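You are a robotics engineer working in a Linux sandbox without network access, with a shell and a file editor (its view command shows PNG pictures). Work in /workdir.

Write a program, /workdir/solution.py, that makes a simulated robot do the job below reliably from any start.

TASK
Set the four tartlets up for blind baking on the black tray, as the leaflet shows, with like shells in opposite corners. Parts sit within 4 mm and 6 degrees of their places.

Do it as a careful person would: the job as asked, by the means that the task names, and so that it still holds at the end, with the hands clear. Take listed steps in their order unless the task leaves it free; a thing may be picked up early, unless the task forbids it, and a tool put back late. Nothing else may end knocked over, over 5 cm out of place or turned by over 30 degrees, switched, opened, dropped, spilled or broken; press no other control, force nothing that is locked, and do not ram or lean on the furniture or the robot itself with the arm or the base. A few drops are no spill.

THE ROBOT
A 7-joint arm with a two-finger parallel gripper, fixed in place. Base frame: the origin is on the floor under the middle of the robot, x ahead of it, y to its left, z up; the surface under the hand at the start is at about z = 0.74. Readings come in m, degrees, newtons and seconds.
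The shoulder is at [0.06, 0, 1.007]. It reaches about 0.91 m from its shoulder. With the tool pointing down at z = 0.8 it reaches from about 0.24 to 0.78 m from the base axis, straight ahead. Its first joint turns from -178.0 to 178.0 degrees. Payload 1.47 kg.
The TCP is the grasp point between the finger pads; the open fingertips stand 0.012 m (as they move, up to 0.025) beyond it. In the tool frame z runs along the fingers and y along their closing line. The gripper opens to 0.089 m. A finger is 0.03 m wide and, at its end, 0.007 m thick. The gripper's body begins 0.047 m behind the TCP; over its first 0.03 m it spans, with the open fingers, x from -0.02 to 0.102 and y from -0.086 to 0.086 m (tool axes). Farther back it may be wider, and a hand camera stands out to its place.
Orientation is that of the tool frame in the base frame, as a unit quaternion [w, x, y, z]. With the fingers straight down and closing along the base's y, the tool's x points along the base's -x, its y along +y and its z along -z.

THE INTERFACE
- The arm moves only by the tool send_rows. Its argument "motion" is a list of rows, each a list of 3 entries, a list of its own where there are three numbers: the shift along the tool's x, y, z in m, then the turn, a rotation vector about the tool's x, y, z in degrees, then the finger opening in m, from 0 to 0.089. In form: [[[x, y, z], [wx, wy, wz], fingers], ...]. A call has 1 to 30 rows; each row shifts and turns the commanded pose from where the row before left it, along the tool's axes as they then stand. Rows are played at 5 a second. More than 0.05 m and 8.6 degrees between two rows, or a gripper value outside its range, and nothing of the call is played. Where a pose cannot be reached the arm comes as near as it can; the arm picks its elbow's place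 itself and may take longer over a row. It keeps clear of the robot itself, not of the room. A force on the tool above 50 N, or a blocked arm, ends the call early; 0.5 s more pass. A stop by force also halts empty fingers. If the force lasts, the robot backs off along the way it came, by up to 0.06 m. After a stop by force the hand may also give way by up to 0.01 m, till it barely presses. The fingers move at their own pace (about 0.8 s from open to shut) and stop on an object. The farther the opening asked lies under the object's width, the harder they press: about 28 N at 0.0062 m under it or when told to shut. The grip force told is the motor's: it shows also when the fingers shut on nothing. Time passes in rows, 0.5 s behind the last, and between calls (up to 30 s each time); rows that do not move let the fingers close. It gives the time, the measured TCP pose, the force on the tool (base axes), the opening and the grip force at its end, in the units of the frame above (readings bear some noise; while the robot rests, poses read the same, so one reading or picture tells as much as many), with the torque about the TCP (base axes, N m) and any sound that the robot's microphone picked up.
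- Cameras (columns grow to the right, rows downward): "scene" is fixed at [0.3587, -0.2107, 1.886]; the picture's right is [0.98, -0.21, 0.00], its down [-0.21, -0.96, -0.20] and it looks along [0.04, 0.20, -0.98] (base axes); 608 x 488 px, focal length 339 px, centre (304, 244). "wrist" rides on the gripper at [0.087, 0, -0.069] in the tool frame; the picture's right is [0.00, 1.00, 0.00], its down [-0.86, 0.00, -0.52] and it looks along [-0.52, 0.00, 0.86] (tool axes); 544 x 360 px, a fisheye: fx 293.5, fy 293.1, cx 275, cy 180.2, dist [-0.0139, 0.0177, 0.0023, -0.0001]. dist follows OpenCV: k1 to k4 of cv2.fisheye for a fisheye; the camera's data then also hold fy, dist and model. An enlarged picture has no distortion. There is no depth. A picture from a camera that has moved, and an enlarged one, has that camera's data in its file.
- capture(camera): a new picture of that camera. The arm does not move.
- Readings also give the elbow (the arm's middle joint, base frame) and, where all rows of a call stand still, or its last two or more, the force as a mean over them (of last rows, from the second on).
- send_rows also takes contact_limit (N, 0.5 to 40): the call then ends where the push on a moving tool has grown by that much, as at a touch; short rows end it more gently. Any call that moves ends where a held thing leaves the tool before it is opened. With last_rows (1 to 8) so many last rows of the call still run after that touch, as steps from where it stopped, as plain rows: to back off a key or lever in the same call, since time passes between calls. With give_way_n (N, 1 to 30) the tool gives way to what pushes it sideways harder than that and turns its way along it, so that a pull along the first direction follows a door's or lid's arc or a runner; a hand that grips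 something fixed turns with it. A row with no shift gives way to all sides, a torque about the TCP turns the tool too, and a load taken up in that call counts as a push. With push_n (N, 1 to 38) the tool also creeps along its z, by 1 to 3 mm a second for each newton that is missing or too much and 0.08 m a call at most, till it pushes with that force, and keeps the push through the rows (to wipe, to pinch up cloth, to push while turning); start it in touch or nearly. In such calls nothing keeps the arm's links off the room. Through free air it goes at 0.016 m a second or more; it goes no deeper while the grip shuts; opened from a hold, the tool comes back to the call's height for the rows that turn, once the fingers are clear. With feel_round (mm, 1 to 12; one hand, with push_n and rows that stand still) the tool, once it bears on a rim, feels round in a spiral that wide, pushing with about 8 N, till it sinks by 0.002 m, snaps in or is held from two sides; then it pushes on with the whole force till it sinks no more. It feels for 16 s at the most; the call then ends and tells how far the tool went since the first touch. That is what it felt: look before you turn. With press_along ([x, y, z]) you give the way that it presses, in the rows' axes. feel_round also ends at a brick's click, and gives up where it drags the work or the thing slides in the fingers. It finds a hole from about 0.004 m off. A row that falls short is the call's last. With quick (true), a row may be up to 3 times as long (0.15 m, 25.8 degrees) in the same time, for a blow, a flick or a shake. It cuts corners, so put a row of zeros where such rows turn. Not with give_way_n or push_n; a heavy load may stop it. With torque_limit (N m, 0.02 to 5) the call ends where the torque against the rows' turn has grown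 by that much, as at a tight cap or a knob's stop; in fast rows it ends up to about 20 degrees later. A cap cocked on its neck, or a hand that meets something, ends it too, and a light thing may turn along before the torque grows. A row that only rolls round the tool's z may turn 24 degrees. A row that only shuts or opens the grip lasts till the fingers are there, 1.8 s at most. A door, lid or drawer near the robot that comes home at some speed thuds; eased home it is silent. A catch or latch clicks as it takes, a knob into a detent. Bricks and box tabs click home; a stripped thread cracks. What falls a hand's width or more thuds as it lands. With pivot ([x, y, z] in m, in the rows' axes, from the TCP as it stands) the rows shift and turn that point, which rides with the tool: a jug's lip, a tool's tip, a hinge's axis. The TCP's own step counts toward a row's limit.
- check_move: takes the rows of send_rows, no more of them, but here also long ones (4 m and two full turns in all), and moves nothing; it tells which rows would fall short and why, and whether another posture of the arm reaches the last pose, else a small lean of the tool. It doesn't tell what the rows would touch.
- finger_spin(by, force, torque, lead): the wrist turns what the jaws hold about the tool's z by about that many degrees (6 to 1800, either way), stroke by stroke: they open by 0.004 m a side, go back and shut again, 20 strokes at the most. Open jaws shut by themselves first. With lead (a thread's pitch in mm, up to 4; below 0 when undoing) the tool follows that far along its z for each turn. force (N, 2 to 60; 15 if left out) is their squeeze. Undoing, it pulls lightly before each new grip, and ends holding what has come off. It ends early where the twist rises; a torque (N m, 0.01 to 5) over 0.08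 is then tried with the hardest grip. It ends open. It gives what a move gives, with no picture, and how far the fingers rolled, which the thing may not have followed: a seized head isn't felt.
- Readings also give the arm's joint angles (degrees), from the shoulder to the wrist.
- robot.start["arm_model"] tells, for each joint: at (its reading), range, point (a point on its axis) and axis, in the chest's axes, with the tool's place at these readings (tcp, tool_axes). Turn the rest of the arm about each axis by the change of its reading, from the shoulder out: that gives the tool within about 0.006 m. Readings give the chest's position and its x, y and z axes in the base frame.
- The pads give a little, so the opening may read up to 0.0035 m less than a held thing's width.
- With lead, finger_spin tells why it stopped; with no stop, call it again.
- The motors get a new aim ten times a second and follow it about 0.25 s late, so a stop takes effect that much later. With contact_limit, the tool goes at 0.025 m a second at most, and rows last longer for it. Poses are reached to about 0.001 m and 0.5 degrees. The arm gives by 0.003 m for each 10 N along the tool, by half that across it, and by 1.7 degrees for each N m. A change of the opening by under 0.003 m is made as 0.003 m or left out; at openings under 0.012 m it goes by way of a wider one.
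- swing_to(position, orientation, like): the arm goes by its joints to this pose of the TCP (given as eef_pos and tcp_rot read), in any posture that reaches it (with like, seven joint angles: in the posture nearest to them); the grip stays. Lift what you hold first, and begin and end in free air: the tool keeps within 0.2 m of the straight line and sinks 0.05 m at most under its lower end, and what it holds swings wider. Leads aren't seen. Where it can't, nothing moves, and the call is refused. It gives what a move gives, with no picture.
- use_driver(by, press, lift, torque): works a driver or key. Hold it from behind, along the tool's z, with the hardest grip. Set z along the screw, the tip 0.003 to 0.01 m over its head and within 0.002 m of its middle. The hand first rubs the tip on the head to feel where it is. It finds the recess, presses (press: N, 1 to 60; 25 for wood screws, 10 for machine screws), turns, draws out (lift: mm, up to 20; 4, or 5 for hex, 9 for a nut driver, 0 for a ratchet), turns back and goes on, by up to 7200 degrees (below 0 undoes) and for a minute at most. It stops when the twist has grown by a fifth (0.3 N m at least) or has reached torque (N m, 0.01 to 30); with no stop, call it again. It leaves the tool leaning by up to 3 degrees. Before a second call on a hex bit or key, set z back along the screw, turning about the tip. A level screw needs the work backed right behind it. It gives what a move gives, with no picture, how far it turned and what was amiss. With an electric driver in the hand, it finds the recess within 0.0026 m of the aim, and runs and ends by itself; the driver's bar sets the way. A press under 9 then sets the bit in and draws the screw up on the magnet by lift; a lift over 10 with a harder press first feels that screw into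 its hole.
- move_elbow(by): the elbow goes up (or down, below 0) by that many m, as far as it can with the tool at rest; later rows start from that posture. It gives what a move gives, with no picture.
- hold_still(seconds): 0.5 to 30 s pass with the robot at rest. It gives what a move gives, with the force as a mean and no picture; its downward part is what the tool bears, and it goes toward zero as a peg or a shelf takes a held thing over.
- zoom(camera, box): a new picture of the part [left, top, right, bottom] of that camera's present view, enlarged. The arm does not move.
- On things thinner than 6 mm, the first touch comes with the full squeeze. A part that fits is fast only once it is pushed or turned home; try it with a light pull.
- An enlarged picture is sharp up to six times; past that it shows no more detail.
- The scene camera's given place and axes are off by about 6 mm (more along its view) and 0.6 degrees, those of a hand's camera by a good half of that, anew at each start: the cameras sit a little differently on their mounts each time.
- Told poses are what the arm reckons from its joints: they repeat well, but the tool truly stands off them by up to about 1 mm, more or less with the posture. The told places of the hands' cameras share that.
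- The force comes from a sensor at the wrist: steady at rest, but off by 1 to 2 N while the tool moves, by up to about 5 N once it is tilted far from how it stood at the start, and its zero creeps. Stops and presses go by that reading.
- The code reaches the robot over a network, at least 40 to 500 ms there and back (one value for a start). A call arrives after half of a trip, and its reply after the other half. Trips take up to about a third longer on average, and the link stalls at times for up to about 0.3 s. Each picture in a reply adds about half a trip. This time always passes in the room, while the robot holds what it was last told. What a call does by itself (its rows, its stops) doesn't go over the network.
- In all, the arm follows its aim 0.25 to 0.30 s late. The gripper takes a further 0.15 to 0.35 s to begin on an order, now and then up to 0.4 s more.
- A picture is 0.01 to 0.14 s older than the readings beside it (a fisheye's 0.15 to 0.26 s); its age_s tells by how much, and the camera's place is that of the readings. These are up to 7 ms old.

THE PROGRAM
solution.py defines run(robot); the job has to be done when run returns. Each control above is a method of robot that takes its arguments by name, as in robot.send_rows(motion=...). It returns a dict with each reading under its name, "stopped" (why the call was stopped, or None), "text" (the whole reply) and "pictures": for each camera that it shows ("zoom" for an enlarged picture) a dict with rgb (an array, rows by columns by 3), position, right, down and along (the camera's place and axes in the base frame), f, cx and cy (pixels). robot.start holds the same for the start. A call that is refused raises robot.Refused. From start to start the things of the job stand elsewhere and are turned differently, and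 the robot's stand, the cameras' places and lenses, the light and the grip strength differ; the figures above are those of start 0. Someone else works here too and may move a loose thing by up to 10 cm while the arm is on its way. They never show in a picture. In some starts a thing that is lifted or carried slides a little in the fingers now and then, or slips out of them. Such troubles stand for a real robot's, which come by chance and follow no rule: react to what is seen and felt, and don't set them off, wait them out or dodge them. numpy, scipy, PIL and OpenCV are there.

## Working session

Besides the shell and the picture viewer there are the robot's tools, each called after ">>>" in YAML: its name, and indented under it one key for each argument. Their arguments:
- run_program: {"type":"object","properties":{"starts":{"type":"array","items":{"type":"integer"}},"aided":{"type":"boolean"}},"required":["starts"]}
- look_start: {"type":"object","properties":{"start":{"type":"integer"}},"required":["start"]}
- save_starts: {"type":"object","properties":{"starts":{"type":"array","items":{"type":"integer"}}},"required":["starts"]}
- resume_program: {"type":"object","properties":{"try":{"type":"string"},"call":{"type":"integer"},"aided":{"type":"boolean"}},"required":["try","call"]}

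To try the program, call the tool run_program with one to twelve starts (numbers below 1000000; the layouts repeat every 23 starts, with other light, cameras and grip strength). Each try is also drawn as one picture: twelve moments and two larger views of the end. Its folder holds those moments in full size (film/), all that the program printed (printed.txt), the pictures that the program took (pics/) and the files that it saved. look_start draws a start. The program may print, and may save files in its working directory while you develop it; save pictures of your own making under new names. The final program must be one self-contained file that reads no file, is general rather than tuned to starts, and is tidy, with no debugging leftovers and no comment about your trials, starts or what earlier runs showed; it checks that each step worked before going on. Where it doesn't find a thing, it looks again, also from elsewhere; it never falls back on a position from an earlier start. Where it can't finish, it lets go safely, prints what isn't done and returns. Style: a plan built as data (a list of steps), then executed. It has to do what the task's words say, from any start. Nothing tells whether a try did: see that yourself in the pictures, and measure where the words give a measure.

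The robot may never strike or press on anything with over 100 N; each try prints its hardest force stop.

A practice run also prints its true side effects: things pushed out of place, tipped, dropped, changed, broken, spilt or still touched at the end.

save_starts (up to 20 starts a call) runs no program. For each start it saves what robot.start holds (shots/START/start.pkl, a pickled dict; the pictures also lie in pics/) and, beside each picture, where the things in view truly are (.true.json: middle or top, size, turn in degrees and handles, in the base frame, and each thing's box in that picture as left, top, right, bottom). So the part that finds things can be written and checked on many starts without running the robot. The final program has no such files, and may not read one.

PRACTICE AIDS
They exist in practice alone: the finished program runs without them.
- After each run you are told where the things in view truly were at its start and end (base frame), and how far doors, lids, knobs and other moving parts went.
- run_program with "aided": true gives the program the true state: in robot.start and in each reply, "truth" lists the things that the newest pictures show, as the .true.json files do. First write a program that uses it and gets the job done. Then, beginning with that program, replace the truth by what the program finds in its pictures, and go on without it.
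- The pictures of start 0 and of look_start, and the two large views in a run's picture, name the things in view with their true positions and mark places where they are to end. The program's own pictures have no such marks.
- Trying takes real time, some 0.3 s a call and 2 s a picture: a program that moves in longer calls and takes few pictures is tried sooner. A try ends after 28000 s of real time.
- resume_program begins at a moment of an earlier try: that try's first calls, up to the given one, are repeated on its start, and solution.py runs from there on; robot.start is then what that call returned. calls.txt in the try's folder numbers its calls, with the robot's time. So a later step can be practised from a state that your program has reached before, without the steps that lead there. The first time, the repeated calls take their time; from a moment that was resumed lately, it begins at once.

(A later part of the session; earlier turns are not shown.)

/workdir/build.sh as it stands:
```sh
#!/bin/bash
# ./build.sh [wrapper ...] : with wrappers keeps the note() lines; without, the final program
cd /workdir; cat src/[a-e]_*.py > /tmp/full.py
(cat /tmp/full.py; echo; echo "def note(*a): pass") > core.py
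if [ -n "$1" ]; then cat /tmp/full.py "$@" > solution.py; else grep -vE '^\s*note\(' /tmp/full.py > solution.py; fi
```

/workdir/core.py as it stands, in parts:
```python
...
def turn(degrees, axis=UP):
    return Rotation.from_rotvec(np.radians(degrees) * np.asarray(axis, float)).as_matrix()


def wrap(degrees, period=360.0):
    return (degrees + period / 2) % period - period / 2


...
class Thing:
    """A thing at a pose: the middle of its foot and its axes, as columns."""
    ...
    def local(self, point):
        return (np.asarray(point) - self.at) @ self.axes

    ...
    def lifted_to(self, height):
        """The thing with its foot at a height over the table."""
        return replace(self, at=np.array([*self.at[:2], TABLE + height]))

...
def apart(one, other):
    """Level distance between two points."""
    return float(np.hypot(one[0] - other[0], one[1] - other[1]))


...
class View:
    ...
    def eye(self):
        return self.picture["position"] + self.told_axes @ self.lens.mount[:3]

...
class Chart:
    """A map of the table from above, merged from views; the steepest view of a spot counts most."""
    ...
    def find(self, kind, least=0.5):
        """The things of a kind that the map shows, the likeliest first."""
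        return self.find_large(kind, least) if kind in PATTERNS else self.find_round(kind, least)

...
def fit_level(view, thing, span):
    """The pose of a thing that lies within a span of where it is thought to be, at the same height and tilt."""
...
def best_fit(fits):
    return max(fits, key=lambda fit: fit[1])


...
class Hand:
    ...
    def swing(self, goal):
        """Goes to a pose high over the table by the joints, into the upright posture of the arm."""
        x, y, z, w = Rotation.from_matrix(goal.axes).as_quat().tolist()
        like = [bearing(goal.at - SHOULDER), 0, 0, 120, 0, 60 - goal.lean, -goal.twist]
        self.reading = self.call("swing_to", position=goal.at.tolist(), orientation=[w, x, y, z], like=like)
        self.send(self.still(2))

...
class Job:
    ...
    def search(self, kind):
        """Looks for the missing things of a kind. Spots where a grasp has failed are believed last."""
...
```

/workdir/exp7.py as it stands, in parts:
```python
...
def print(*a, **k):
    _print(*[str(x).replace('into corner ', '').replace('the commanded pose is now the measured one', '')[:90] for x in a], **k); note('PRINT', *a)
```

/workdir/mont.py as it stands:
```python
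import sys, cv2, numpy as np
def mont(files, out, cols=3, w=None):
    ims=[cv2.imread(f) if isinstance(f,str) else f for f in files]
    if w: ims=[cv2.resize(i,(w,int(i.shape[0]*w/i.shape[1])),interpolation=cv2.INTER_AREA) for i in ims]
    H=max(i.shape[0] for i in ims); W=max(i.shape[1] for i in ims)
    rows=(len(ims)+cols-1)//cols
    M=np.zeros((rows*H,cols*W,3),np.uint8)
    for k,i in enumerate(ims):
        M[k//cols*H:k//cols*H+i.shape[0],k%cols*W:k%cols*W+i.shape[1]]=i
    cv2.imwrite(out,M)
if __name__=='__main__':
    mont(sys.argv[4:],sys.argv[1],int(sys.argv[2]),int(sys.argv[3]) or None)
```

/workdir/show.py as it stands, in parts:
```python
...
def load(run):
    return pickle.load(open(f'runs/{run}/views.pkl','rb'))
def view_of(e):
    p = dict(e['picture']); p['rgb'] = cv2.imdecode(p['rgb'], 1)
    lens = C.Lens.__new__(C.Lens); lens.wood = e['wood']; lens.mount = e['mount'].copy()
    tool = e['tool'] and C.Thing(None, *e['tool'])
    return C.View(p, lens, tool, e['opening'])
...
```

>>> run_program:
  starts: [69,71,72,74]
  aided: true

```text
start 69: the program ran to its end; ended at 1467 s after 605 calls; force stops 0; side effects: none; picture: runs/023_start69/film.png
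truly, at the start (base frame, m): baking tray middle [0.599, 0.057, 0.749], turned -86.0 degrees; tin frame middle [0.664, 0.392, 0.76], turned -160.0 degrees; fluted tin middle [0.427, 0.19, 0.749], turned -101.0 degrees; fluted tin middle [0.452, 0.306, 0.749], turned -19.0 degrees; fluted tin middle [0.46, 0.526, 0.749], turned -111.0 degrees; fluted tin middle [0.427, 0.093, 0.749], turned -97.0 degrees; loose bottom middle [0.456, -0.043, 0.755], turned -89.0 degrees; loose bottom middle [0.457, -0.119, 0.755], turned -89.0 degrees; loose bottom middle [0.457, -0.195, 0.755], turned -89.0 degrees; loose bottom middle [0.458, -0.271, 0.755], turned -89.0 degrees; plain tartlet shell middle [0.594, -0.157, 0.749], turned -87.0 degrees; cocoa tartlet shell middle [0.559, -0.34, 0.749], turned -88.0 degrees; cocoa tartlet shell middle [0.555, -0.456, 0.749], turned -133.0 degrees; plain tartlet shell middle [0.45, -0.369, 0.749], turned 80.0 degrees; pie weight middle [0.746, -0.06, 0.757], turned -103.0 degrees; pie weight middle [0.535, -0.252, 0.757], turned -86.0 degrees
truly, at the end (base frame, m): baking tray middle [0.599, 0.057, 0.749], turned -86.0 degrees; tin frame middle [0.6, 0.059, 0.764], turned 94.0 degrees; fluted tin middle [0.555, 0.108, 0.753], turned -138.0 degrees; fluted tin middle [0.645, 0.011, 0.753], turned -64.0 degrees; fluted tin middle [0.636, 0.113, 0.753], turned -157.0 degrees; fluted tin middle [0.562, 0.004, 0.753], turned -124.0 degrees; loose bottom middle [0.554, 0.107, 0.747], turned -1.0 degrees; loose bottom middle [0.637, 0.113, 0.747], turned 161.0 degrees; plain tartlet shell middle [0.637, 0.114, 0.756], turned 165.0 degrees; cocoa tartlet shell middle [0.555, 0.108, 0.756], turned -49.0 degrees; cocoa tartlet shell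 middle [0.644, 0.011, 0.756], turned -86.0 degrees; plain tartlet shell middle [0.561, 0.004, 0.756], turned 130.0 degrees; pie weight middle [0.638, 0.114, 0.768], turned -89.0 degrees; pie weight middle [0.555, 0.109, 0.768], turned -45.0 degrees; pie weight middle [0.562, 0.004, 0.768], turned 53.0 degrees; pie weight middle [0.645, 0.012, 0.768], turned -37.0 degrees
INJECT mid 0.5 frame into the tray: slip
INJECT mid 0.5 tin (1, 1): slip
tin (-1, -1): the tin is not where it was seen
INJECT mid 0.5 tin (1, -1): slip
INJECT early 0.6 loose bottom (1, 1): slip
INJECT mid 0.4 loose bottom (1, -1): slip
INJECT early 0.4 cocoa shell (1, 1): slip
INJECT early 0.5 plain shell (-1, 1): slip
INJECT offset cocoa shell 5 cocoa shell (-1, -1): the cocoa shell does not sit in its place
cocoa shell (-1, -1): the cocoa shell does not sit in its place
cocoa shell (-1, -1): the fingers did not close on the cocoa shell
INJECT mid 0.7 plain shell (1, -1): slip
plain shell (1, -1): the plain shell is not where it was seen
plain shell (1, -1): the plain shell lies otherwise than it seemed
plain shell (1, -1): the plain shell is not where it was seen
plain shell (1, -1): the plain shell is not where it was seen
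plain shell (1, -1): the plain shell lies otherwise than it seemed
INJECT offset pie weight 6 pie weight (1, 1): the pie weight met something above its place
INJECT tray
pie weight (-1, 1): the plain shell is not where it was seen
the four tartlets are set up

start 71: the program ran to its end; ended at 207 s after 111 calls; force stops 0; side effects: none; picture: runs/023_start71/film.png
truly, at the start (base frame, m): baking tray middle [0.426, 0.327, 0.749], turned 133.0 degrees; tin frame middle [0.246, 0.549, 0.76], turned -23.0 degrees; fluted tin middle [0.08, 0.464, 0.749], turned -43.0 degrees; fluted tin middle [0.142, 0.388, 0.749], turned 40.0 degrees; fluted tin middle [0.019, 0.613, 0.749], turned -95.0 degrees; fluted tin middle [0.247, 0.295, 0.749], turned -58.0 degrees; loose bottom middle [0.453, 0.117, 0.755], turned -52.0 degrees; loose bottom middle [0.499, 0.057, 0.755], turned -52.0 degrees; loose bottom middle [0.546, -0.003, 0.755], turned -52.0 degrees; loose bottom middle [0.592, -0.063, 0.755], turned -52.0 degrees; plain tartlet shell middle [0.352, 0.192, 0.749], turned -24.0 degrees; cocoa tartlet shell middle [0.815, 0.062, 0.749], turned 82.0 degrees; cocoa tartlet shell middle [0.611, 0.066, 0.749], turned -145.0 degrees; plain tartlet shell middle [0.57, 0.195, 0.749], turned 167.0 degrees; pie weight middle [0.647, 0.282, 0.757], turned -5.0 degrees; pie weight middle [0.704, 0.222, 0.757], turned 122.0 degrees
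truly, at the end (base frame, m): baking tray middle [0.424, 0.328, 0.749], turned 133.0 degrees; tin frame middle [0.423, 0.328, 0.764], turned -47.0 degrees; fluted tin middle [0.08, 0.464, 0.749], turned -43.0 degrees; fluted tin middle [0.142, 0.388, 0.749], turned 40.0 degrees; fluted tin middle [0.019, 0.613, 0.749], turned -95.0 degrees; fluted tin middle [0.278, 0.297, 0.749], turned -63.0 degrees; loose bottom middle [0.453, 0.117, 0.755], turned -52.0 degrees; loose bottom middle [0.499, 0.057, 0.755], turned -52.0 degrees; loose bottom middle [0.546, -0.003, 0.755], turned -52.0 degrees; loose bottom middle [0.592, -0.063, 0.755], turned -52.0 degrees; plain tartlet shell middle [0.352, 0.192, 0.749], turned -24.0 degrees; cocoa tartlet shell middle [0.815, 0.062, 0.749], turned 82.0 degrees; cocoa tartlet shell middle [0.611, 0.066, 0.749], turned -145.0 degrees; plain tartlet shell middle [0.57, 0.195, 0.749], turned 167.0 degrees; pie weight middle [0.647, 0.282, 0.757], turned -5.0 degrees; pie weight middle [0.704, 0.222, 0.757], turned 122.0 degrees
INJECT mid 0.5 frame into the tray: slip
frame into the tray: the fingers did not close on the frame
INJECT mid 0.5 tin (1, 1): slip
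tin (1, 1): the hand cannot reach its pose
tin (1, 1): the hand cannot reach its pose
tin (1, 1): the hand cannot reach its pose
tin (1, 1): the hand cannot reach its pose
tin (1, 1): the hand cannot reach its pose
tin (1, 1): the hand cannot reach its pose
tin (1, 1): the hand cannot reach its pose
stopping: tin (1, 1) failed 8 times
the hand could not withdraw: the hand cannot reach its pose
not done: tin (1, 1); tin (-1, 1); tin (-1, -1); tin (1, -1); loose bottom (1, 1); loose b

start 72: the program ran to its end; ended at 630 s after 293 calls; force stops 0; side effects: none; picture: runs/023_start72/film.png
truly, at the start (base frame, m): baking tray middle [0.602, 0.243, 0.749], turned 89.0 degrees; tin frame middle [0.597, 0.492, 0.76], turned -79.0 degrees; fluted tin middle [0.426, 0.511, 0.749], turned 132.0 degrees; fluted tin middle [0.391, 0.264, 0.749], turned -111.0 degrees; fluted tin middle [0.427, 0.647, 0.749], turned -33.0 degrees; fluted tin middle [0.433, 0.398, 0.749], turned 90.0 degrees; loose bottom middle [0.398, 0.16, 0.755], turned -94.0 degrees; loose bottom middle [0.393, 0.085, 0.755], turned -94.0 degrees; loose bottom middle [0.388, 0.009, 0.755], turned -94.0 degrees; loose bottom middle [0.382, -0.067, 0.755], turned -94.0 degrees; plain tartlet shell middle [0.461, -0.016, 0.749], turned -15.0 degrees; cocoa tartlet shell middle [0.579, -0.083, 0.749], turned 96.0 degrees; cocoa tartlet shell middle [0.396, -0.209, 0.749], turned 4.0 degrees; plain tartlet shell middle [0.703, -0.09, 0.749], turned 63.0 degrees; pie weight middle [0.473, 0.146, 0.757], turned 0.0 degrees; pie weight middle [0.631, 0.022, 0.757], turned 5.0 degrees
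truly, at the end (base frame, m): baking tray middle [0.602, 0.242, 0.749], turned 89.0 degrees; tin frame middle [0.603, 0.241, 0.764], turned -91.0 degrees; fluted tin middle [0.642, 0.188, 0.753], turned 90.0 degrees; fluted tin middle [0.562, 0.293, 0.753], turned -164.0 degrees; fluted tin middle [0.645, 0.292, 0.753], turned -74.0 degrees; fluted tin middle [0.561, 0.19, 0.753], turned 71.0 degrees; loose bottom middle [0.484, 0.205, 0.741], turned -109.0 degrees; loose bottom middle [0.642, 0.188, 0.747], turned -166.0 degrees; loose bottom middle [0.563, 0.293, 0.747], turned -167.0 degrees; loose bottom middle [0.561, 0.191, 0.747], turned 12.0 degrees; plain tartlet shell middle [0.461, -0.016, 0.749], turned -15.0 degrees; cocoa tartlet shell middle [0.579, -0.083, 0.749], turned 96.0 degrees; cocoa tartlet shell middle [0.396, -0.209, 0.749], turned 4.0 degrees; plain tartlet shell middle [0.703, -0.09, 0.749], turned 63.0 degrees; pie weight middle [0.473, 0.146, 0.757], turned 0.0 degrees; pie weight middle [0.631, 0.022, 0.757], turned 5.0 degrees
INJECT mid 0.5 frame into the tray: slip
INJECT mid 0.5 tin (1, 1): slip
INJECT mid 0.5 tin (1, -1): slip
INJECT early 0.6 loose bottom (1, 1): slip
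[tilt 15 caught] loose bottom (1, 1): the loose bottom does not sit in its place
[tilt 15 caught] loose bottom (1, 1): the loose bottom does not sit in its place
INJECT mid 0.4 loose bottom (1, -1): slip
loose bottom (1, -1): the fingers did not close on the loose bottom
loose bottom (1, -1): the loose bottom is not where it was seen
loose bottom (1, -1): the loose bottom is not where it was seen
loose bottom (1, -1): the loose bottom is not where it was seen
loose bottom (1, -1): the loose bottom is not where it was seen
loose bottom (1, -1): the loose bottom is not where it was seen
loose bottom (1, -1): the loose bottom is not where it was seen
stopping: loose bottom (1, -1) failed 8 times
not done: loose bottom (1, -1); cocoa shell (1, 1); plain shell (-1, 1); cocoa shell (-1,

start 74: the program ran to its end; ended at 948 s after 459 calls; force stops 0; side effects: none; picture: runs/023_start74/film.png
truly, at the start (base frame, m): baking tray middle [0.622, 0.193, 0.749], turned -74.0 degrees; tin frame middle [0.642, 0.424, 0.76], turned 178.0 degrees; fluted tin middle [0.444, 0.157, 0.749], turned 161.0 degrees; fluted tin middle [0.579, 0.595, 0.749], turned 98.0 degrees; fluted tin middle [0.446, 0.529, 0.749], turned -115.0 degrees; fluted tin middle [0.454, 0.382, 0.749], turned -146.0 degrees; loose bottom middle [0.435, 0.046, 0.755], turned -88.0 degrees; loose bottom middle [0.437, -0.03, 0.755], turned -88.0 degrees; loose bottom middle [0.44, -0.106, 0.755], turned -88.0 degrees; loose bottom middle [0.442, -0.182, 0.755], turned -88.0 degrees; plain tartlet shell middle [0.552, -0.007, 0.749], turned -14.0 degrees; cocoa tartlet shell middle [0.647, -0.031, 0.749], turned 160.0 degrees; cocoa tartlet shell middle [0.641, -0.358, 0.749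], turned -130.0 degrees; plain tartlet shell middle [0.783, -0.088, 0.749], turned 94.0 degrees; pie weight middle [0.562, -0.174, 0.757], turned -146.0 degrees; pie weight middle [0.551, -0.095, 0.757], turned -142.0 degrees
truly, at the end (base frame, m): baking tray middle [0.622, 0.193, 0.749], turned -74.0 degrees; tin frame middle [0.623, 0.195, 0.764], turned 106.0 degrees; fluted tin middle [0.57, 0.234, 0.753], turned 143.0 degrees; fluted tin middle [0.648, 0.255, 0.753], turned 71.0 degrees; fluted tin middle [0.677, 0.157, 0.753], turned -147.0 degrees; fluted tin middle [0.599, 0.132, 0.753], turned 177.0 degrees; loose bottom middle [0.599, 0.132, 0.747], turned 1.0 degrees; loose bottom middle [0.648, 0.255, 0.747], turned 118.0 degrees; plain tartlet shell middle [0.6, 0.132, 0.756], turned -1.0 degrees; cocoa tartlet shell middle [0.57, 0.236, 0.756], turned 162.0 degrees; cocoa tartlet shell middle [0.677, 0.159, 0.756], turned -93.0 degrees; plain tartlet shell middle [0.648, 0.255, 0.756], turned -168.0 degrees; pie weight middle [0.677, 0.159, 0.768], turned -112.0 degrees; pie weight middle [0.6, 0.132, 0.768], turned -120.0 degrees; pie weight middle [0.571, 0.236, 0.768], turned 74.0 degrees; pie weight middle [0.649, 0.255, 0.768], turned -52.0 degrees
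INJECT mid 0.5 frame into the tray: slip
INJECT mid 0.5 tin (1, 1): slip
INJECT mid 0.5 tin (1, -1): slip
INJECT early 0.6 loose bottom (1, 1): slip
INJECT mid 0.4 loose bottom (1, -1): slip
cocoa shell (1, 1): the cocoa shell is not where it was seen
INJECT early 0.4 cocoa shell (1, 1): slip
INJECT early 0.5 plain shell (-1, 1): slip
INJECT offset cocoa shell 5 INJECT mid 0.7 plain shell (1, -1): slip
plain shell (1, -1): the plain shell lies otherwise than it seemed
pie weight (1, 1): the hand was stopped in row 5: the held thing left the tool; 
INJECT offset pie weight 6 pie weight (1, 1): the pie weight does not sit in its place
pie weight (1, 1): the pie weight does not sit in its place
INJECT tray
pie weight (-1, 1): the plain shell is not where it was seen
the four tartlets are set up
```

```bash
cd /workdir; awk '/PRINT tin \(1, 1\): slip|TROUBLE slip/{n++} n>=2' runs/023_start71/trace.txt | grep -v "# view\|# fit\|PRINT\|STEP\|state" | cut -c1-200 | head -16; echo; awk '/TROUBLE slip/{n++} n>=5' runs/023_start72/trace.txt | grep -v "# view\|PRINT\|STEP\|state" | cut -c1-170 | head -44
```

```text
   # TROUBLE slip
95 move send_rows 4  t190.6 p[0.2885, 0.3063, 0.8437] F[-0.2, 0.5, -0.1] T[-0.08, -0.03, 0.0] o0.0635 g0.0 q[152, 26, -99, 142, 36, 48, -29]  
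96 move send_rows 10  t192.0 p[0.279, 0.2933, 0.8801] F[-0.1, 0.4, -0.5] T[-0.06, 0.0, -0.01] o0.0878 g0.0 q[175, 38, -119, 153, 49, 44, -36]  
97 move send_rows 7  t193.0 p[0.279, 0.2935, 0.8805] F[0.3, 0.4, -0.2] T[-0.07, 0.04, -0.01] o0.0878 g0.0 q[175, 38, -119, 153, 49, 44, -36]  
   # TROUBLE the hand cannot reach its pose
98 move send_rows 4  t194.0 p[0.279, 0.2934, 0.8804] F[0.3, 0.4, -0.3] T[-0.06, 0.03, 0.0] o0.0878 g0.1 q[175, 38, -119, 153, 49, 44, -36]  
99 move send_rows 4  t195.0 p[0.279, 0.2934, 0.8804] F[0.3, 0.4, -0.3] T[-0.07, 0.03, 0.0] o0.0878 g0.0 q[175, 38, -119, 153, 49, 44, -36]  
   # TROUBLE the hand cannot reach its pose
100 move send_rows 4  t196.0 p[0.279, 0.2934, 0.8804] F[0.3, 0.4, -0.3] T[-0.06, 0.04, 0.0] o0.0878 g0.0 q[175, 38, -119, 153, 49, 44, -36]  
101 move send_rows 4  t197.0 p[0.279, 0.2934, 0.8804] F[0.3, 0.4, -0.1] T[-0.07, 0.04, 0.0] o0.0878 g0.0 q[175, 38, -119, 153, 49, 44, -36]  
   # TROUBLE the hand cannot reach its pose
102 move send_rows 4  t198.0 p[0.279, 0.2934, 0.8804] F[0.3, 0.4, -0.3] T[-0.06, 0.03, -0.01] o0.0878 g0.1 q[175, 38, -119, 153, 49, 44, -36]  
103 move send_rows 4  t199.0 p[0.279, 0.2934, 0.8804] F[0.3, 0.4, -0.2] T[-0.07, 0.04, 0.0] o0.0878 g0.1 q[175, 38, -119, 153, 49, 44, -36]  
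   # TROUBLE the hand cannot reach its pose
104 move send_rows 4  t200.0 p[0.279, 0.2934, 0.8804] F[0.3, 0.3, -0.2] T[-0.05, 0.04, 0.0] o0.0878 g0.0 q[175, 38, -119, 153, 49, 44, -36]  
105 move send_rows 4  t201.0 p[0.279, 0.2934, 0.8804] F[0.3, 0.4, -0.4] T[-0.07, 0.03, -0.01] o0.0878 g0.0 q[175, 38, -119, 153, 49, 44, -36]  

   # TROUBLE slip
231 move send_rows 4  t508.1 p[0.4837, 0.2051, 0.8302] F[-0.3, 0.6, 0.0] T[-0.1, -0.04, -0.02] o0.05 g0.1 q[-29, 21, 57, 125, -25, 45, -6]  
232 move send_rows 11  t511.2 p[0.4479, 0.1881, 0.936] F[0.0, 0.4, -0.2] T[-0.05, 0.01, -0.02] o0.0881 g0.0 q[-22, -31, 52, 152, 56, 24, -40]  
233 capture
   # sighted loose bottom [0.4828 0.2063] [0.3053 0.2238] [0.6053 0.3213] [0.8253 0.0488]
234 move send_rows 10  t514.9 p[0.5658, 0.2279, 0.8262] F[0.0, 0.2, -0.2] T[-0.03, 0.0, 0.0] o0.0881 g0.1 q[-118, -22, 149, 127, 72, 5, -58]  
235 capture
   # fit 59 tray 3 [0.6017 0.2433 0.74  ] yaw 88.9 tilt 0.0 q 0.98
   # fit 59 tray 4 [0.6019 0.2434 0.7394] yaw 88.9 tilt 0.0 q 1.00
   # grasp loose bottom -29.5807 15 0.0 18.4683
236 move send_rows 11  t518.8 p[0.4852, 0.2062, 0.7853] F[-0.2, 0.3, 0.0] T[-0.06, -0.01, -0.01] o0.0619 g0.0 q[-85, -32, 118, 135, 49, 23, 0]  
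237 zoom
   # fit 60 loose bottom 2 [0.4824 0.2049 0.74  ] yaw 0.0 tilt 0.0 q 1.00
   # fit 60 loose bottom 2 [0.4888 0.2021 0.754 ] yaw 0.0 tilt 0.0 q 0.30
   # examined [0.4824 0.2049 0.74  ] 0.0 1.0
238 move send_rows 4  t520.9 p[0.4846, 0.2055, 0.7852] F[0.0, 0.4, -0.1] T[-0.06, 0.01, -0.03] o0.0561 g0.1 q[-85, -32, 118, 135, 49, 23, 0]  
239 feel send_rows 10  t523.8 p[0.4891, 0.2042, 0.7666] F[0.0, 0.4, -0.1] T[-0.07, 0.02, -0.02] o0.0561 g0.0 q[-91, -33, 124, 134, 53, 20, -4]  
240 pinch send_rows 8  t526.7 p[0.4891, 0.2042, 0.7663] F[-0.3, 0.5, 0.5] T[-0.08, -0.01, -0.02] o0.0479 g0.1 q[-91, -33, 124, 134, 53, 20, -5]  
241 pinch send_rows 8  t528.5 p[0.4898, 0.2039, 0.7691] F[-0.1, 0.3, -0.4] T[-0.06, -0.02, -0.02] o0.0394 g0.5 q[-90, -33, 124, 135, 53, 20, -4] stopped in row 1: the hel
   # TROUBLE the fingers did not close on the loose bottom
242 move send_rows 5  t530.3 p[0.4893, 0.2033, 0.8299] F[-0.1, 0.5, -0.1] T[-0.08, 0.0, -0.03] o0.0394 g0.1 q[-76, -29, 105, 136, 41, 28, 3]  
243 move send_rows 10  t533.1 p[0.4544, 0.1878, 0.9364] F[0.2, 0.4, -0.1] T[-0.05, 0.03, -0.01] o0.0881 g0.1 q[-18, -27, 48, 152, 50, 21, -36]  
244 capture
   # sighted loose bottom [0.4841 0.2051] [0.3091 0.2226] [0.8291 0.0451] [0.6066 0.3201]
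245 move send_rows 10  t537.2 p[0.566, 0.2267, 0.8255] F[0.2, 0.2, -0.1] T[-0.03, 0.04, 0.01] o0.0881 g0.1 q[19, 18, 1, 134, -21, -4, 17]  
246 capture
   # fit 62 tray 3 [0.6007 0.2425 0.74  ] yaw 88.9 tilt 0.0 q 0.66
   # fit 62 tray 4 [0.6016 0.2434 0.7384] yaw 88.9 tilt 0.0 q 1.00
   # grasp loose bottom 0.0 15 0.0 7.5
247 move send_rows 14  t541.4 p[0.3103, 0.2251, 0.7851] F[-0.1, 0.3, 0.0] T[-0.05, -0.01, -0.01] o0.0619 g0.1 q[23, -7, 24, 167, 20, 4, -13]  
248 zoom
   # fit 63 loose bottom 2 [0.2986 0.2192 0.74  ] yaw 0.0 tilt 0.0 q 0.15
   # fit 63 loose bottom 2 [0.3019 0.2275 0.754 ] yaw 0.0 tilt 0.0 q 0.39
   # free 63 loose bottom [0.3016 0.2275 0.7543] yaw 0.2 tilt 9.2 q 0.50
   # examined [0.3019 0.2275 0.754 ] 0.0 0.3917
   # TROUBLE the loose bottom is not where it was seen
249 move send_rows 5  t544.1 p[0.31, 0.2247, 0.8301] F[0.0, 0.3, -0.1] T[-0.05, 0.0, -0.02] o0.0619 g0.1 q[24, -19, 22, 166, 21, 17, -14]  
250 move send_rows 8  t546.6 p[0.3132, 0.2286, 0.9357] F[0.2, 0.2, 0.0] T[-0.03, 0.03, 0.01] o0.0881 g0.1 q[30, -46, 16, 171, 24, 24, -16]  
251 capture
   # sighted loose bottom [0.4766 0.2078] [0.5666 0.2978] [0.6041 0.1578]
252 move send_rows 14  t550.8 p[0.5666, 0.2277, 0.8269] F[0.1, 0.2, 0.0] T[-0.04, 0.04, 0.0] o0.0881 g0.1 q[18, 18, 1, 134, -21, -4, 18]  
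253 capture
   # fit 65 tray 3 [0.6008 0.2424 0.74  ] yaw 88.9 tilt 0.0 q 0.67
   # fit 65 tray 4 [0.6016 0.2431 0.7385] yaw 88.9 tilt 0.0 q 1.00
```

```bash
cd /workdir && awk '/INJECT offset cocoa/{n++} n>=1' runs/023_start69/trace.txt | grep "TRUTH\|TROUBLE\|sighted\|examined\|# check\|grasp\|fingers s\|INJECT\|touch" | cut -c1-190 | head -52; python3 - <<'E'
import glob,re,numpy as np
for d in sorted(glob.glob('/workdir/runs/009*')+glob.glob('/workdir/runs/01[02]*')+glob.glob('/workdir/runs/02[23]*')):
    r=[]
    for l in open(d+'/trace.txt'):
        m=re.search(r' p(\[.*?\]).* q(\[.*?\])',l)
        if m:
            p,q=eval(m.group(1)),eval(m.group(2)); r.append((q[0]-np.degrees(np.arctan2(p[1],p[0]-.06)),*q))
    r=np.array(r); print(d[-11:],'dev',r[:,0].min().round(),r[:,0].max().round(),'q1',r[:,1].min(),r[:,1].max(),'q3',r[:,3].min(),r[:,3].max(),'q5',r[:,5].min(),r[:,5].max(),'q7',r[:,7].min(),r[:,7].max())
E
```

```text
   # PRINT INJECT offset cocoa shell 5
   # touch [ 0.834   0.0549 -0.7068]
288 fingers send_rows 1  t681.0 p[0.6452, 0.0133, 0.7856] F[-0.4, 0.0, -0.4] T[0.0, -0.04, 0.02] o0.0593 g0.0 q[141, -47, -130, 97, -43, 56, 22]  
   # check cocoa shell into corner (-1, -1) [1.5042 2.8638 0.    ] 0.0 0.7625
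   # TRUTH cocoa tartlet shell [0.646, 0.012, 0.757] 0 False
   # TROUBLE the cocoa shell does not sit in its place
   # check cocoa shell into corner (-1, -1) [1.5315 2.6619 0.    ] 0.0 0.75
   # TRUTH cocoa tartlet shell [0.646, 0.012, 0.757] 0 False
   # grasp cocoa shell 70.0 0 0.0 12.0116
   # examined [0.6442 0.0094 0.744 ] 0.0 0.6208
300 fingers send_rows 1 IN cocoa tar [ 2 -2 22] tilt0 t706.1 p[0.6443, 0.0094, 0.7787] F[-0.4, 0.0, 0.2] T[0.0, -0.04, 0.01] o0.058 g22.7 q[136, -53, -123, 96, -52, 59, -40]  
   # TROUBLE the fingers did not close on the cocoa shell
301 fingers send_rows 1  t707.6 p[0.6442, 0.0093, 0.7785] F[-0.4, 0.1, -0.4] T[-0.01, -0.04, 0.01] o0.0663 g0.2 q[136, -53, -123, 96, -51, 59, -39]  
   # sighted cocoa shell [0.6446 0.0102]
   # sighted cocoa shell
   # sighted cocoa shell [0.5558 0.1092] [0.6483 0.0092]
   # sighted cocoa shell [0.5583 0.1175] [0.6483 0.0175]
   # sighted cocoa shell
   # sighted cocoa shell [0.5609 0.1018]
   # sighted cocoa shell
   # sighted cocoa shell
   # sighted cocoa shell
   # sighted cocoa shell
   # sighted cocoa shell
   # sighted cocoa shell
   # sighted cocoa shell
   # check cocoa shell into corner (-1, -1) [-0.8563  2.0536  0.    ] 0.0 0.725
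   # TRUTH cocoa tartlet shell [0.644, 0.012, 0.757] 0 True
   # grasp plain shell 0.0 0 0.0 0.0
   # examined [ 0.5952 -0.157   0.74  ] 0.0 0.9125
344 fingers send_rows 1 IN plain tar [ 0 -1 27] tilt0 t815.1 p[0.5948, -0.1577, 0.7757] F[-0.3, 0.1, 0.1] T[0.02, -0.03, 0.02] o0.0512 g4.7 q[21, 40, -42, 105, 36, 48, -23]  
347 fingers send_rows 1  t821.6 p[0.6167, 0.0195, 0.8346] F[-0.2, 0.1, -0.5] T[-0.01, -0.01, 0.02] o0.0577 g0.0 q[39, 33, -43, 104, 27, 53, -12]  
   # PRINT INJECT mid 0.7
   # TROUBLE slip
   # sighted plain shell [0.6089 0.026 ] [0.5564 0.0035]
   # grasp plain shell -50.0 0 0.0 1.6667
   # examined [0.6115 0.0229 0.7596] 24.0092 0.5292
   # TROUBLE the plain shell is not where it was seen
   # sighted plain shell [0.6108 0.0245] [0.5583 0.002 ]
   # sighted plain shell [0.6189 0.0186] [ 0.5614 -0.0014]
   # sighted plain shell
   # sighted plain shell [0.5629 0.0098] [0.6204 0.0373]
   # sighted plain shell
   # sighted plain shell
   # sighted plain shell [0.5652 0.0072]
   # sighted plain shell
   # sighted plain shell
   # sighted plain shell
   # sighted plain shell
   # sighted plain shell
   # sighted plain shell
   # grasp plain shell 80.0 0 0.0 2.6667
/009_start0 dev -14.0 24.0 q1 -42.0 92.0 q3 -24.0 18.0 q5 -14.0 15.0 q7 -84.0 84.0
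009_start26 dev -16.0 17.0 q1 -45.0 92.0 q3 -16.0 15.0 q5 -14.0 5.0 q7 -91.0 84.0
009_start52 dev -14.0 16.0 q1 -43.0 92.0 q3 -15.0 13.0 q5 -9.0 3.0 q7 -84.0 84.0
010_start47 dev -27.0 33.0 q1 -45.0 92.0 q3 -32.0 26.0 q5 -22.0 10.0 q7 -86.0 86.0
010_start48 dev -36.0 21.0 q1 -42.0 92.0 q3 -21.0 35.0 q5 -26.0 7.0 q7 -85.0 85.0
010_start50 dev -32.0 30.0 q1 -43.0 92.0 q3 -29.0 30.0 q5 -15.0 8.0 q7 -85.0 83.0
010_start51 dev -17.0 30.0 q1 -43.0 92.0 q3 -29.0 18.0 q5 -19.0 7.0 q7 -86.0 87.0
010_start52 dev -17.0 15.0 q1 -43.0 92.0 q3 -16.0 19.0 q5 -22.0 10.0 q7 -84.0 85.0
010_start53 dev -25.0 19.0 q1 -43.0 92.0 q3 -19.0 25.0 q5 -19.0 15.0 q7 -85.0 85.0
010_start54 dev -34.0 23.0 q1 -43.0 92.0 q3 -23.0 34.0 q5 -23.0 7.0 q7 -84.0 85.0
010_start55 dev -26.0 22.0 q1 -42.0 92.0 q3 -23.0 27.0 q5 -24.0 7.0 q7 -84.0 84.0
010_start56 dev -24.0 24.0 q1 -43.0 92.0 q3 -24.0 25.0 q5 -20.0 7.0 q7 -84.0 84.0
010_start57 dev -23.0 23.0 q1 -42.0 92.0 q3 -24.0 23.0 q5 -20.0 7.0 q7 -85.0 84.0
012_start50 dev -160.0 34.0 q1 -159.0 92.0 q3 -35.0 153.0 q5 -58.0 89.0 q7 -92.0 84.0
012_start53 dev -29.0 10.0 q1 -44.0 92.0 q3 -8.0 30.0 q5 -60.0 4.0 q7 -84.0 92.0
012_start55 dev -21.0 49.0 q1 -43.0 99.0 q3 -49.0 21.0 q5 -15.0 44.0 q7 -83.0 84.0
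022_start70 dev -38.0 82.0 q1 -50.0 92.0 q3 -80.0 38.0 q5 -74.0 49.0 q7 -85.0 101.0
022_start73 dev -63.0 26.0 q1 -71.0 92.0 q3 -25.0 71.0 q5 -37.0 89.0 q7 -92.0 84.0
023_start69 dev -53.0 158.0 q1 -43.0 170.0 q3 -151.0 52.0 q5 -85.0 71.0 q7 -122.0 124.0
023_start71 dev -32.0 122.0 q1 -43.0 175.0 q3 -119.0 43.0 q5 -6.0 99.0 q7 -94.0 84.0
023_start72 dev -142.0 85.0 q1 -118.0 92.0 q3 -69.0 149.0 q5 -83.0 72.0 q7 -87.0 84.0
023_start74 dev -76.0 17.0 q1 -69.0 92.0 q3 -13.0 74.0 q5 -50.0 42.0 q7 -86.0 108.0
```

```bash
cd /workdir && cat > acc.py <<'E'
import sys, glob, pickle, numpy as np
import core as C
def final(d):
    L=pickle.load(open(d+'/views.pkl','rb')); seen={}
    for e in L:
        for x in e['truth'] or []:
            if 'tray' in x['name']: seen['tray']=x
    if 'tray' not in seen: return
    tray=C.Thing(None,np.array(seen['tray']['centre']),C.turn(seen['tray']['yaw'])); out={}
    for e in L:
        for x in e['truth'] or []:
            l=tray.local(x['centre'])[:2]; k=x['name'].split()[-1]
            if k=='frame' and np.hypot(*l)<.01: out[k,0]=l*1000; out['fyaw']=C.wrap(x['yaw']-tray.yaw,180)
            for c in C.CORNERS:
                if k!='frame' and np.hypot(*(l-C.HOLE_OFFSET*c))<.01 and x['centre'][2]<.77: out[k,c]=(l-C.HOLE_OFFSET*c)*1000
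    return out
if __name__=='__main__':
  A={}
  for d in sorted(sum((glob.glob('runs/'+p) for p in sys.argv[1:]),[])):
    o=final(d)
    if not o or ('frame',0) not in o: continue
    print(d[5:],'frame %.1f/%d'%(np.hypot(*o['frame',0]),o['fyaw']),*[k+' '+' '.join('%.1f'%np.hypot(*o[k,c]) if (k,c) in o else '-' for c in C.CORNERS) for k in('tin','shell','weight')],sep=' | ')
    for k,p in (('tin','frame'),('bottom','tin'),('shell','tin'),('weight','shell')):
        for c in C.CORNERS:
            if (k,c) in o and (p=='frame' or (p,c) in o): A.setdefault(k,[]).append(np.hypot(*(o[k,c]-o[(p,0) if p=='frame' else (p,c)])))
  for k,v in A.items(): print(k,'vs parent',np.round(np.percentile(v,[50,90,100]),1))
E
python3 acc.py '009*' '010*' '012*' '022*' '023*'; python3 -c "
import json; t=json.load(open('/workdir/shots/0/pics/000_scene.true.json')); print(type(t), t.keys() if isinstance(t,dict) else ''); print((t['things'] if isinstance(t,dict) else t)[0])"
```

```text
009_start0 | frame 1.4/0 | tin 1.8 2.4 1.1 1.8 | shell 2.5 2.4 2.5 3.2 | weight 3.3 3.2 3.4 2.6
009_start26 | frame 0.0/0 | tin 0.7 1.2 1.9 0.3 | shell 2.0 1.2 1.9 1.3 | weight 2.9 - 3.2 -
010_start47 | frame 1.4/0 | tin 1.0 2.2 1.4 3.0 | shell 2.2 2.8 2.8 2.2 | weight - - 2.2 3.0
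010_start48 | frame 0.0/0 | tin 0.5 1.1 1.1 1.1 | shell 1.7 1.1 1.8 2.1 | weight - - 1.8 3.1
010_start50 | frame 1.0/0 | tin 1.5 0.4 0.9 - | shell - - - - | weight - - - -
010_start51 | frame 1.4/0 | tin 1.4 1.7 0.8 1.7 | shell 2.4 1.7 2.2 2.4 | weight 1.4 - - 2.4
010_start52 | frame 1.4/0 | tin 1.4 2.1 1.1 1.5 | shell 1.0 1.8 1.1 0.2 | weight - 2.8 1.0 -
010_start53 | frame 4.5/0 | tin 4.8 4.7 5.6 5.6 | shell 4.4 4.4 5.6 5.6 | weight 3.0 - 6.2 -
010_start54 | frame 1.4/0 | tin 1.5 0.3 1.8 2.8 | shell 2.3 1.3 2.9 1.4 | weight - - 3.8 3.3
010_start55 | frame 2.2/-1 | tin 2.0 0.4 2.6 2.5 | shell - - - - | weight - - - -
010_start56 | frame 1.0/1 | tin 2.1 1.8 1.9 1.1 | shell 3.1 2.7 2.6 1.8 | weight - 3.7 - 1.8
010_start57 | frame 0.0/0 | tin 0.2 1.9 1.0 0.5 | shell 0.9 1.9 0.2 1.7 | weight - - 1.0 3.0
012_start50 | frame 1.4/0 | tin 2.1 1.8 3.0 1.8 | shell - - - - | weight - - - -
012_start53 | frame 1.4/0 | tin 1.8 1.3 1.0 1.2 | shell 2.7 2.3 1.6 1.7 | weight 3.4 - 1.6 -
012_start55 | frame 2.0/0 | tin 2.2 3.9 2.9 3.1 | shell 3.1 5.0 3.9 4.1 | weight - 6.0 4.9 -
022_start70 | frame 1.4/0 | tin 1.0 2.0 1.4 0.0 | shell - - - - | weight - - - -
022_start73 | frame 1.4/0 | tin 1.7 1.6 2.1 1.2 | shell - - - - | weight - - - -
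023_start69 | frame 2.2/0 | tin 3.4 1.3 2.1 1.8 | shell 3.1 2.4 2.1 1.9 | weight - 2.8 3.0 -
023_start71 | frame 1.0/0 | tin - - - - | shell - - - - | weight - - - -
023_start72 | frame 1.4/0 | tin 1.7 1.2 1.3 1.7 | shell - - - - | weight - - - -
023_start74 | frame 2.2/0 | tin 3.0 1.2 2.9 2.1 | shell 4.8 1.2 4.7 3.1 | weight 4.8 - - 3.1
tin vs parent [1.  1.6 2.2]
bottom vs parent [1.  1.4 3.6]
shell vs parent [1.  1.4 2. ]
weight vs parent [1.  1.4 2. ]
<class 'dict'> dict_keys(['time_s', 'things'])
{'name': 'baking tray', 'centre': [0.599, 0.057, 0.749], 'size': [0.206, 0.176, 0.018], 'yaw': -86.0, 'tilt': 0, 'foot_top_z': [0.74, 0.758], 'box': [321, 186, 387, 251]}
```

```bash
cd /workdir
cat > t15.py <<'E'
import show, glob, numpy as np, core as C, time, sys, collections
K={'loose':C.BOTTOM,'fluted':C.TIN,'plain':C.PLAIN,'cocoa':C.COCOA,'weight':C.WEIGHT}
R=collections.defaultdict(list)
for d in ('023_start72','023_start69','023_start74'):
    L=show.load(d); n=0
    for e in L[12:]:
        if e['picture'].get('model')!='fisheye' or not e['tool']: continue
        v=show.view_of(e)
        if v.eye[2]<1.0: continue
        n+=1
        if n%3: continue
        ch=C.Chart([v],v.eye,.36,.0025)
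        for key,k in K.items():
            for t in ch.find(k,.4):
                c=[x for x in e['truth'] if key in x['name'] and C.apart(x['centre'],t.at)<.02]
                if not c and len(e['truth'])>=16 and k is not C.BOTTOM: continue
                hs=[0,.014] if not c else [c[0]['foot_top_z'][0]-.74]
                t0=time.time()
                try: f,q=C.best_fit(C.fit_level(v,t.lifted_to(h),.008) for h in hs)
                except C.Trouble: q=0
                R[key,bool(c)].append(q)
for k,r in sorted(R.items()): print(k,len(r),np.round(np.percentile(r,[0,10,25,50,75,90,100]),2))
E
./build.sh; timeout 500 python3 t15.py
```

```text
('cocoa', True) 16 [0.29 0.48 0.57 0.68 0.7  0.77 0.88]
('fluted', True) 33 [0.49 0.54 0.59 0.64 0.72 0.78 0.97]
('loose', False) 68 [0.   0.08 0.29 0.34 0.42 0.49 0.55]
('loose', True) 6 [0.74 0.84 0.96 1.   1.   1.   1.  ]
('plain', True) 21 [0.38 0.45 0.55 0.7  0.85 0.94 1.  ]
('weight', True) 21 [0.75 0.75 0.76 0.76 0.79 0.87 1.  ]
```

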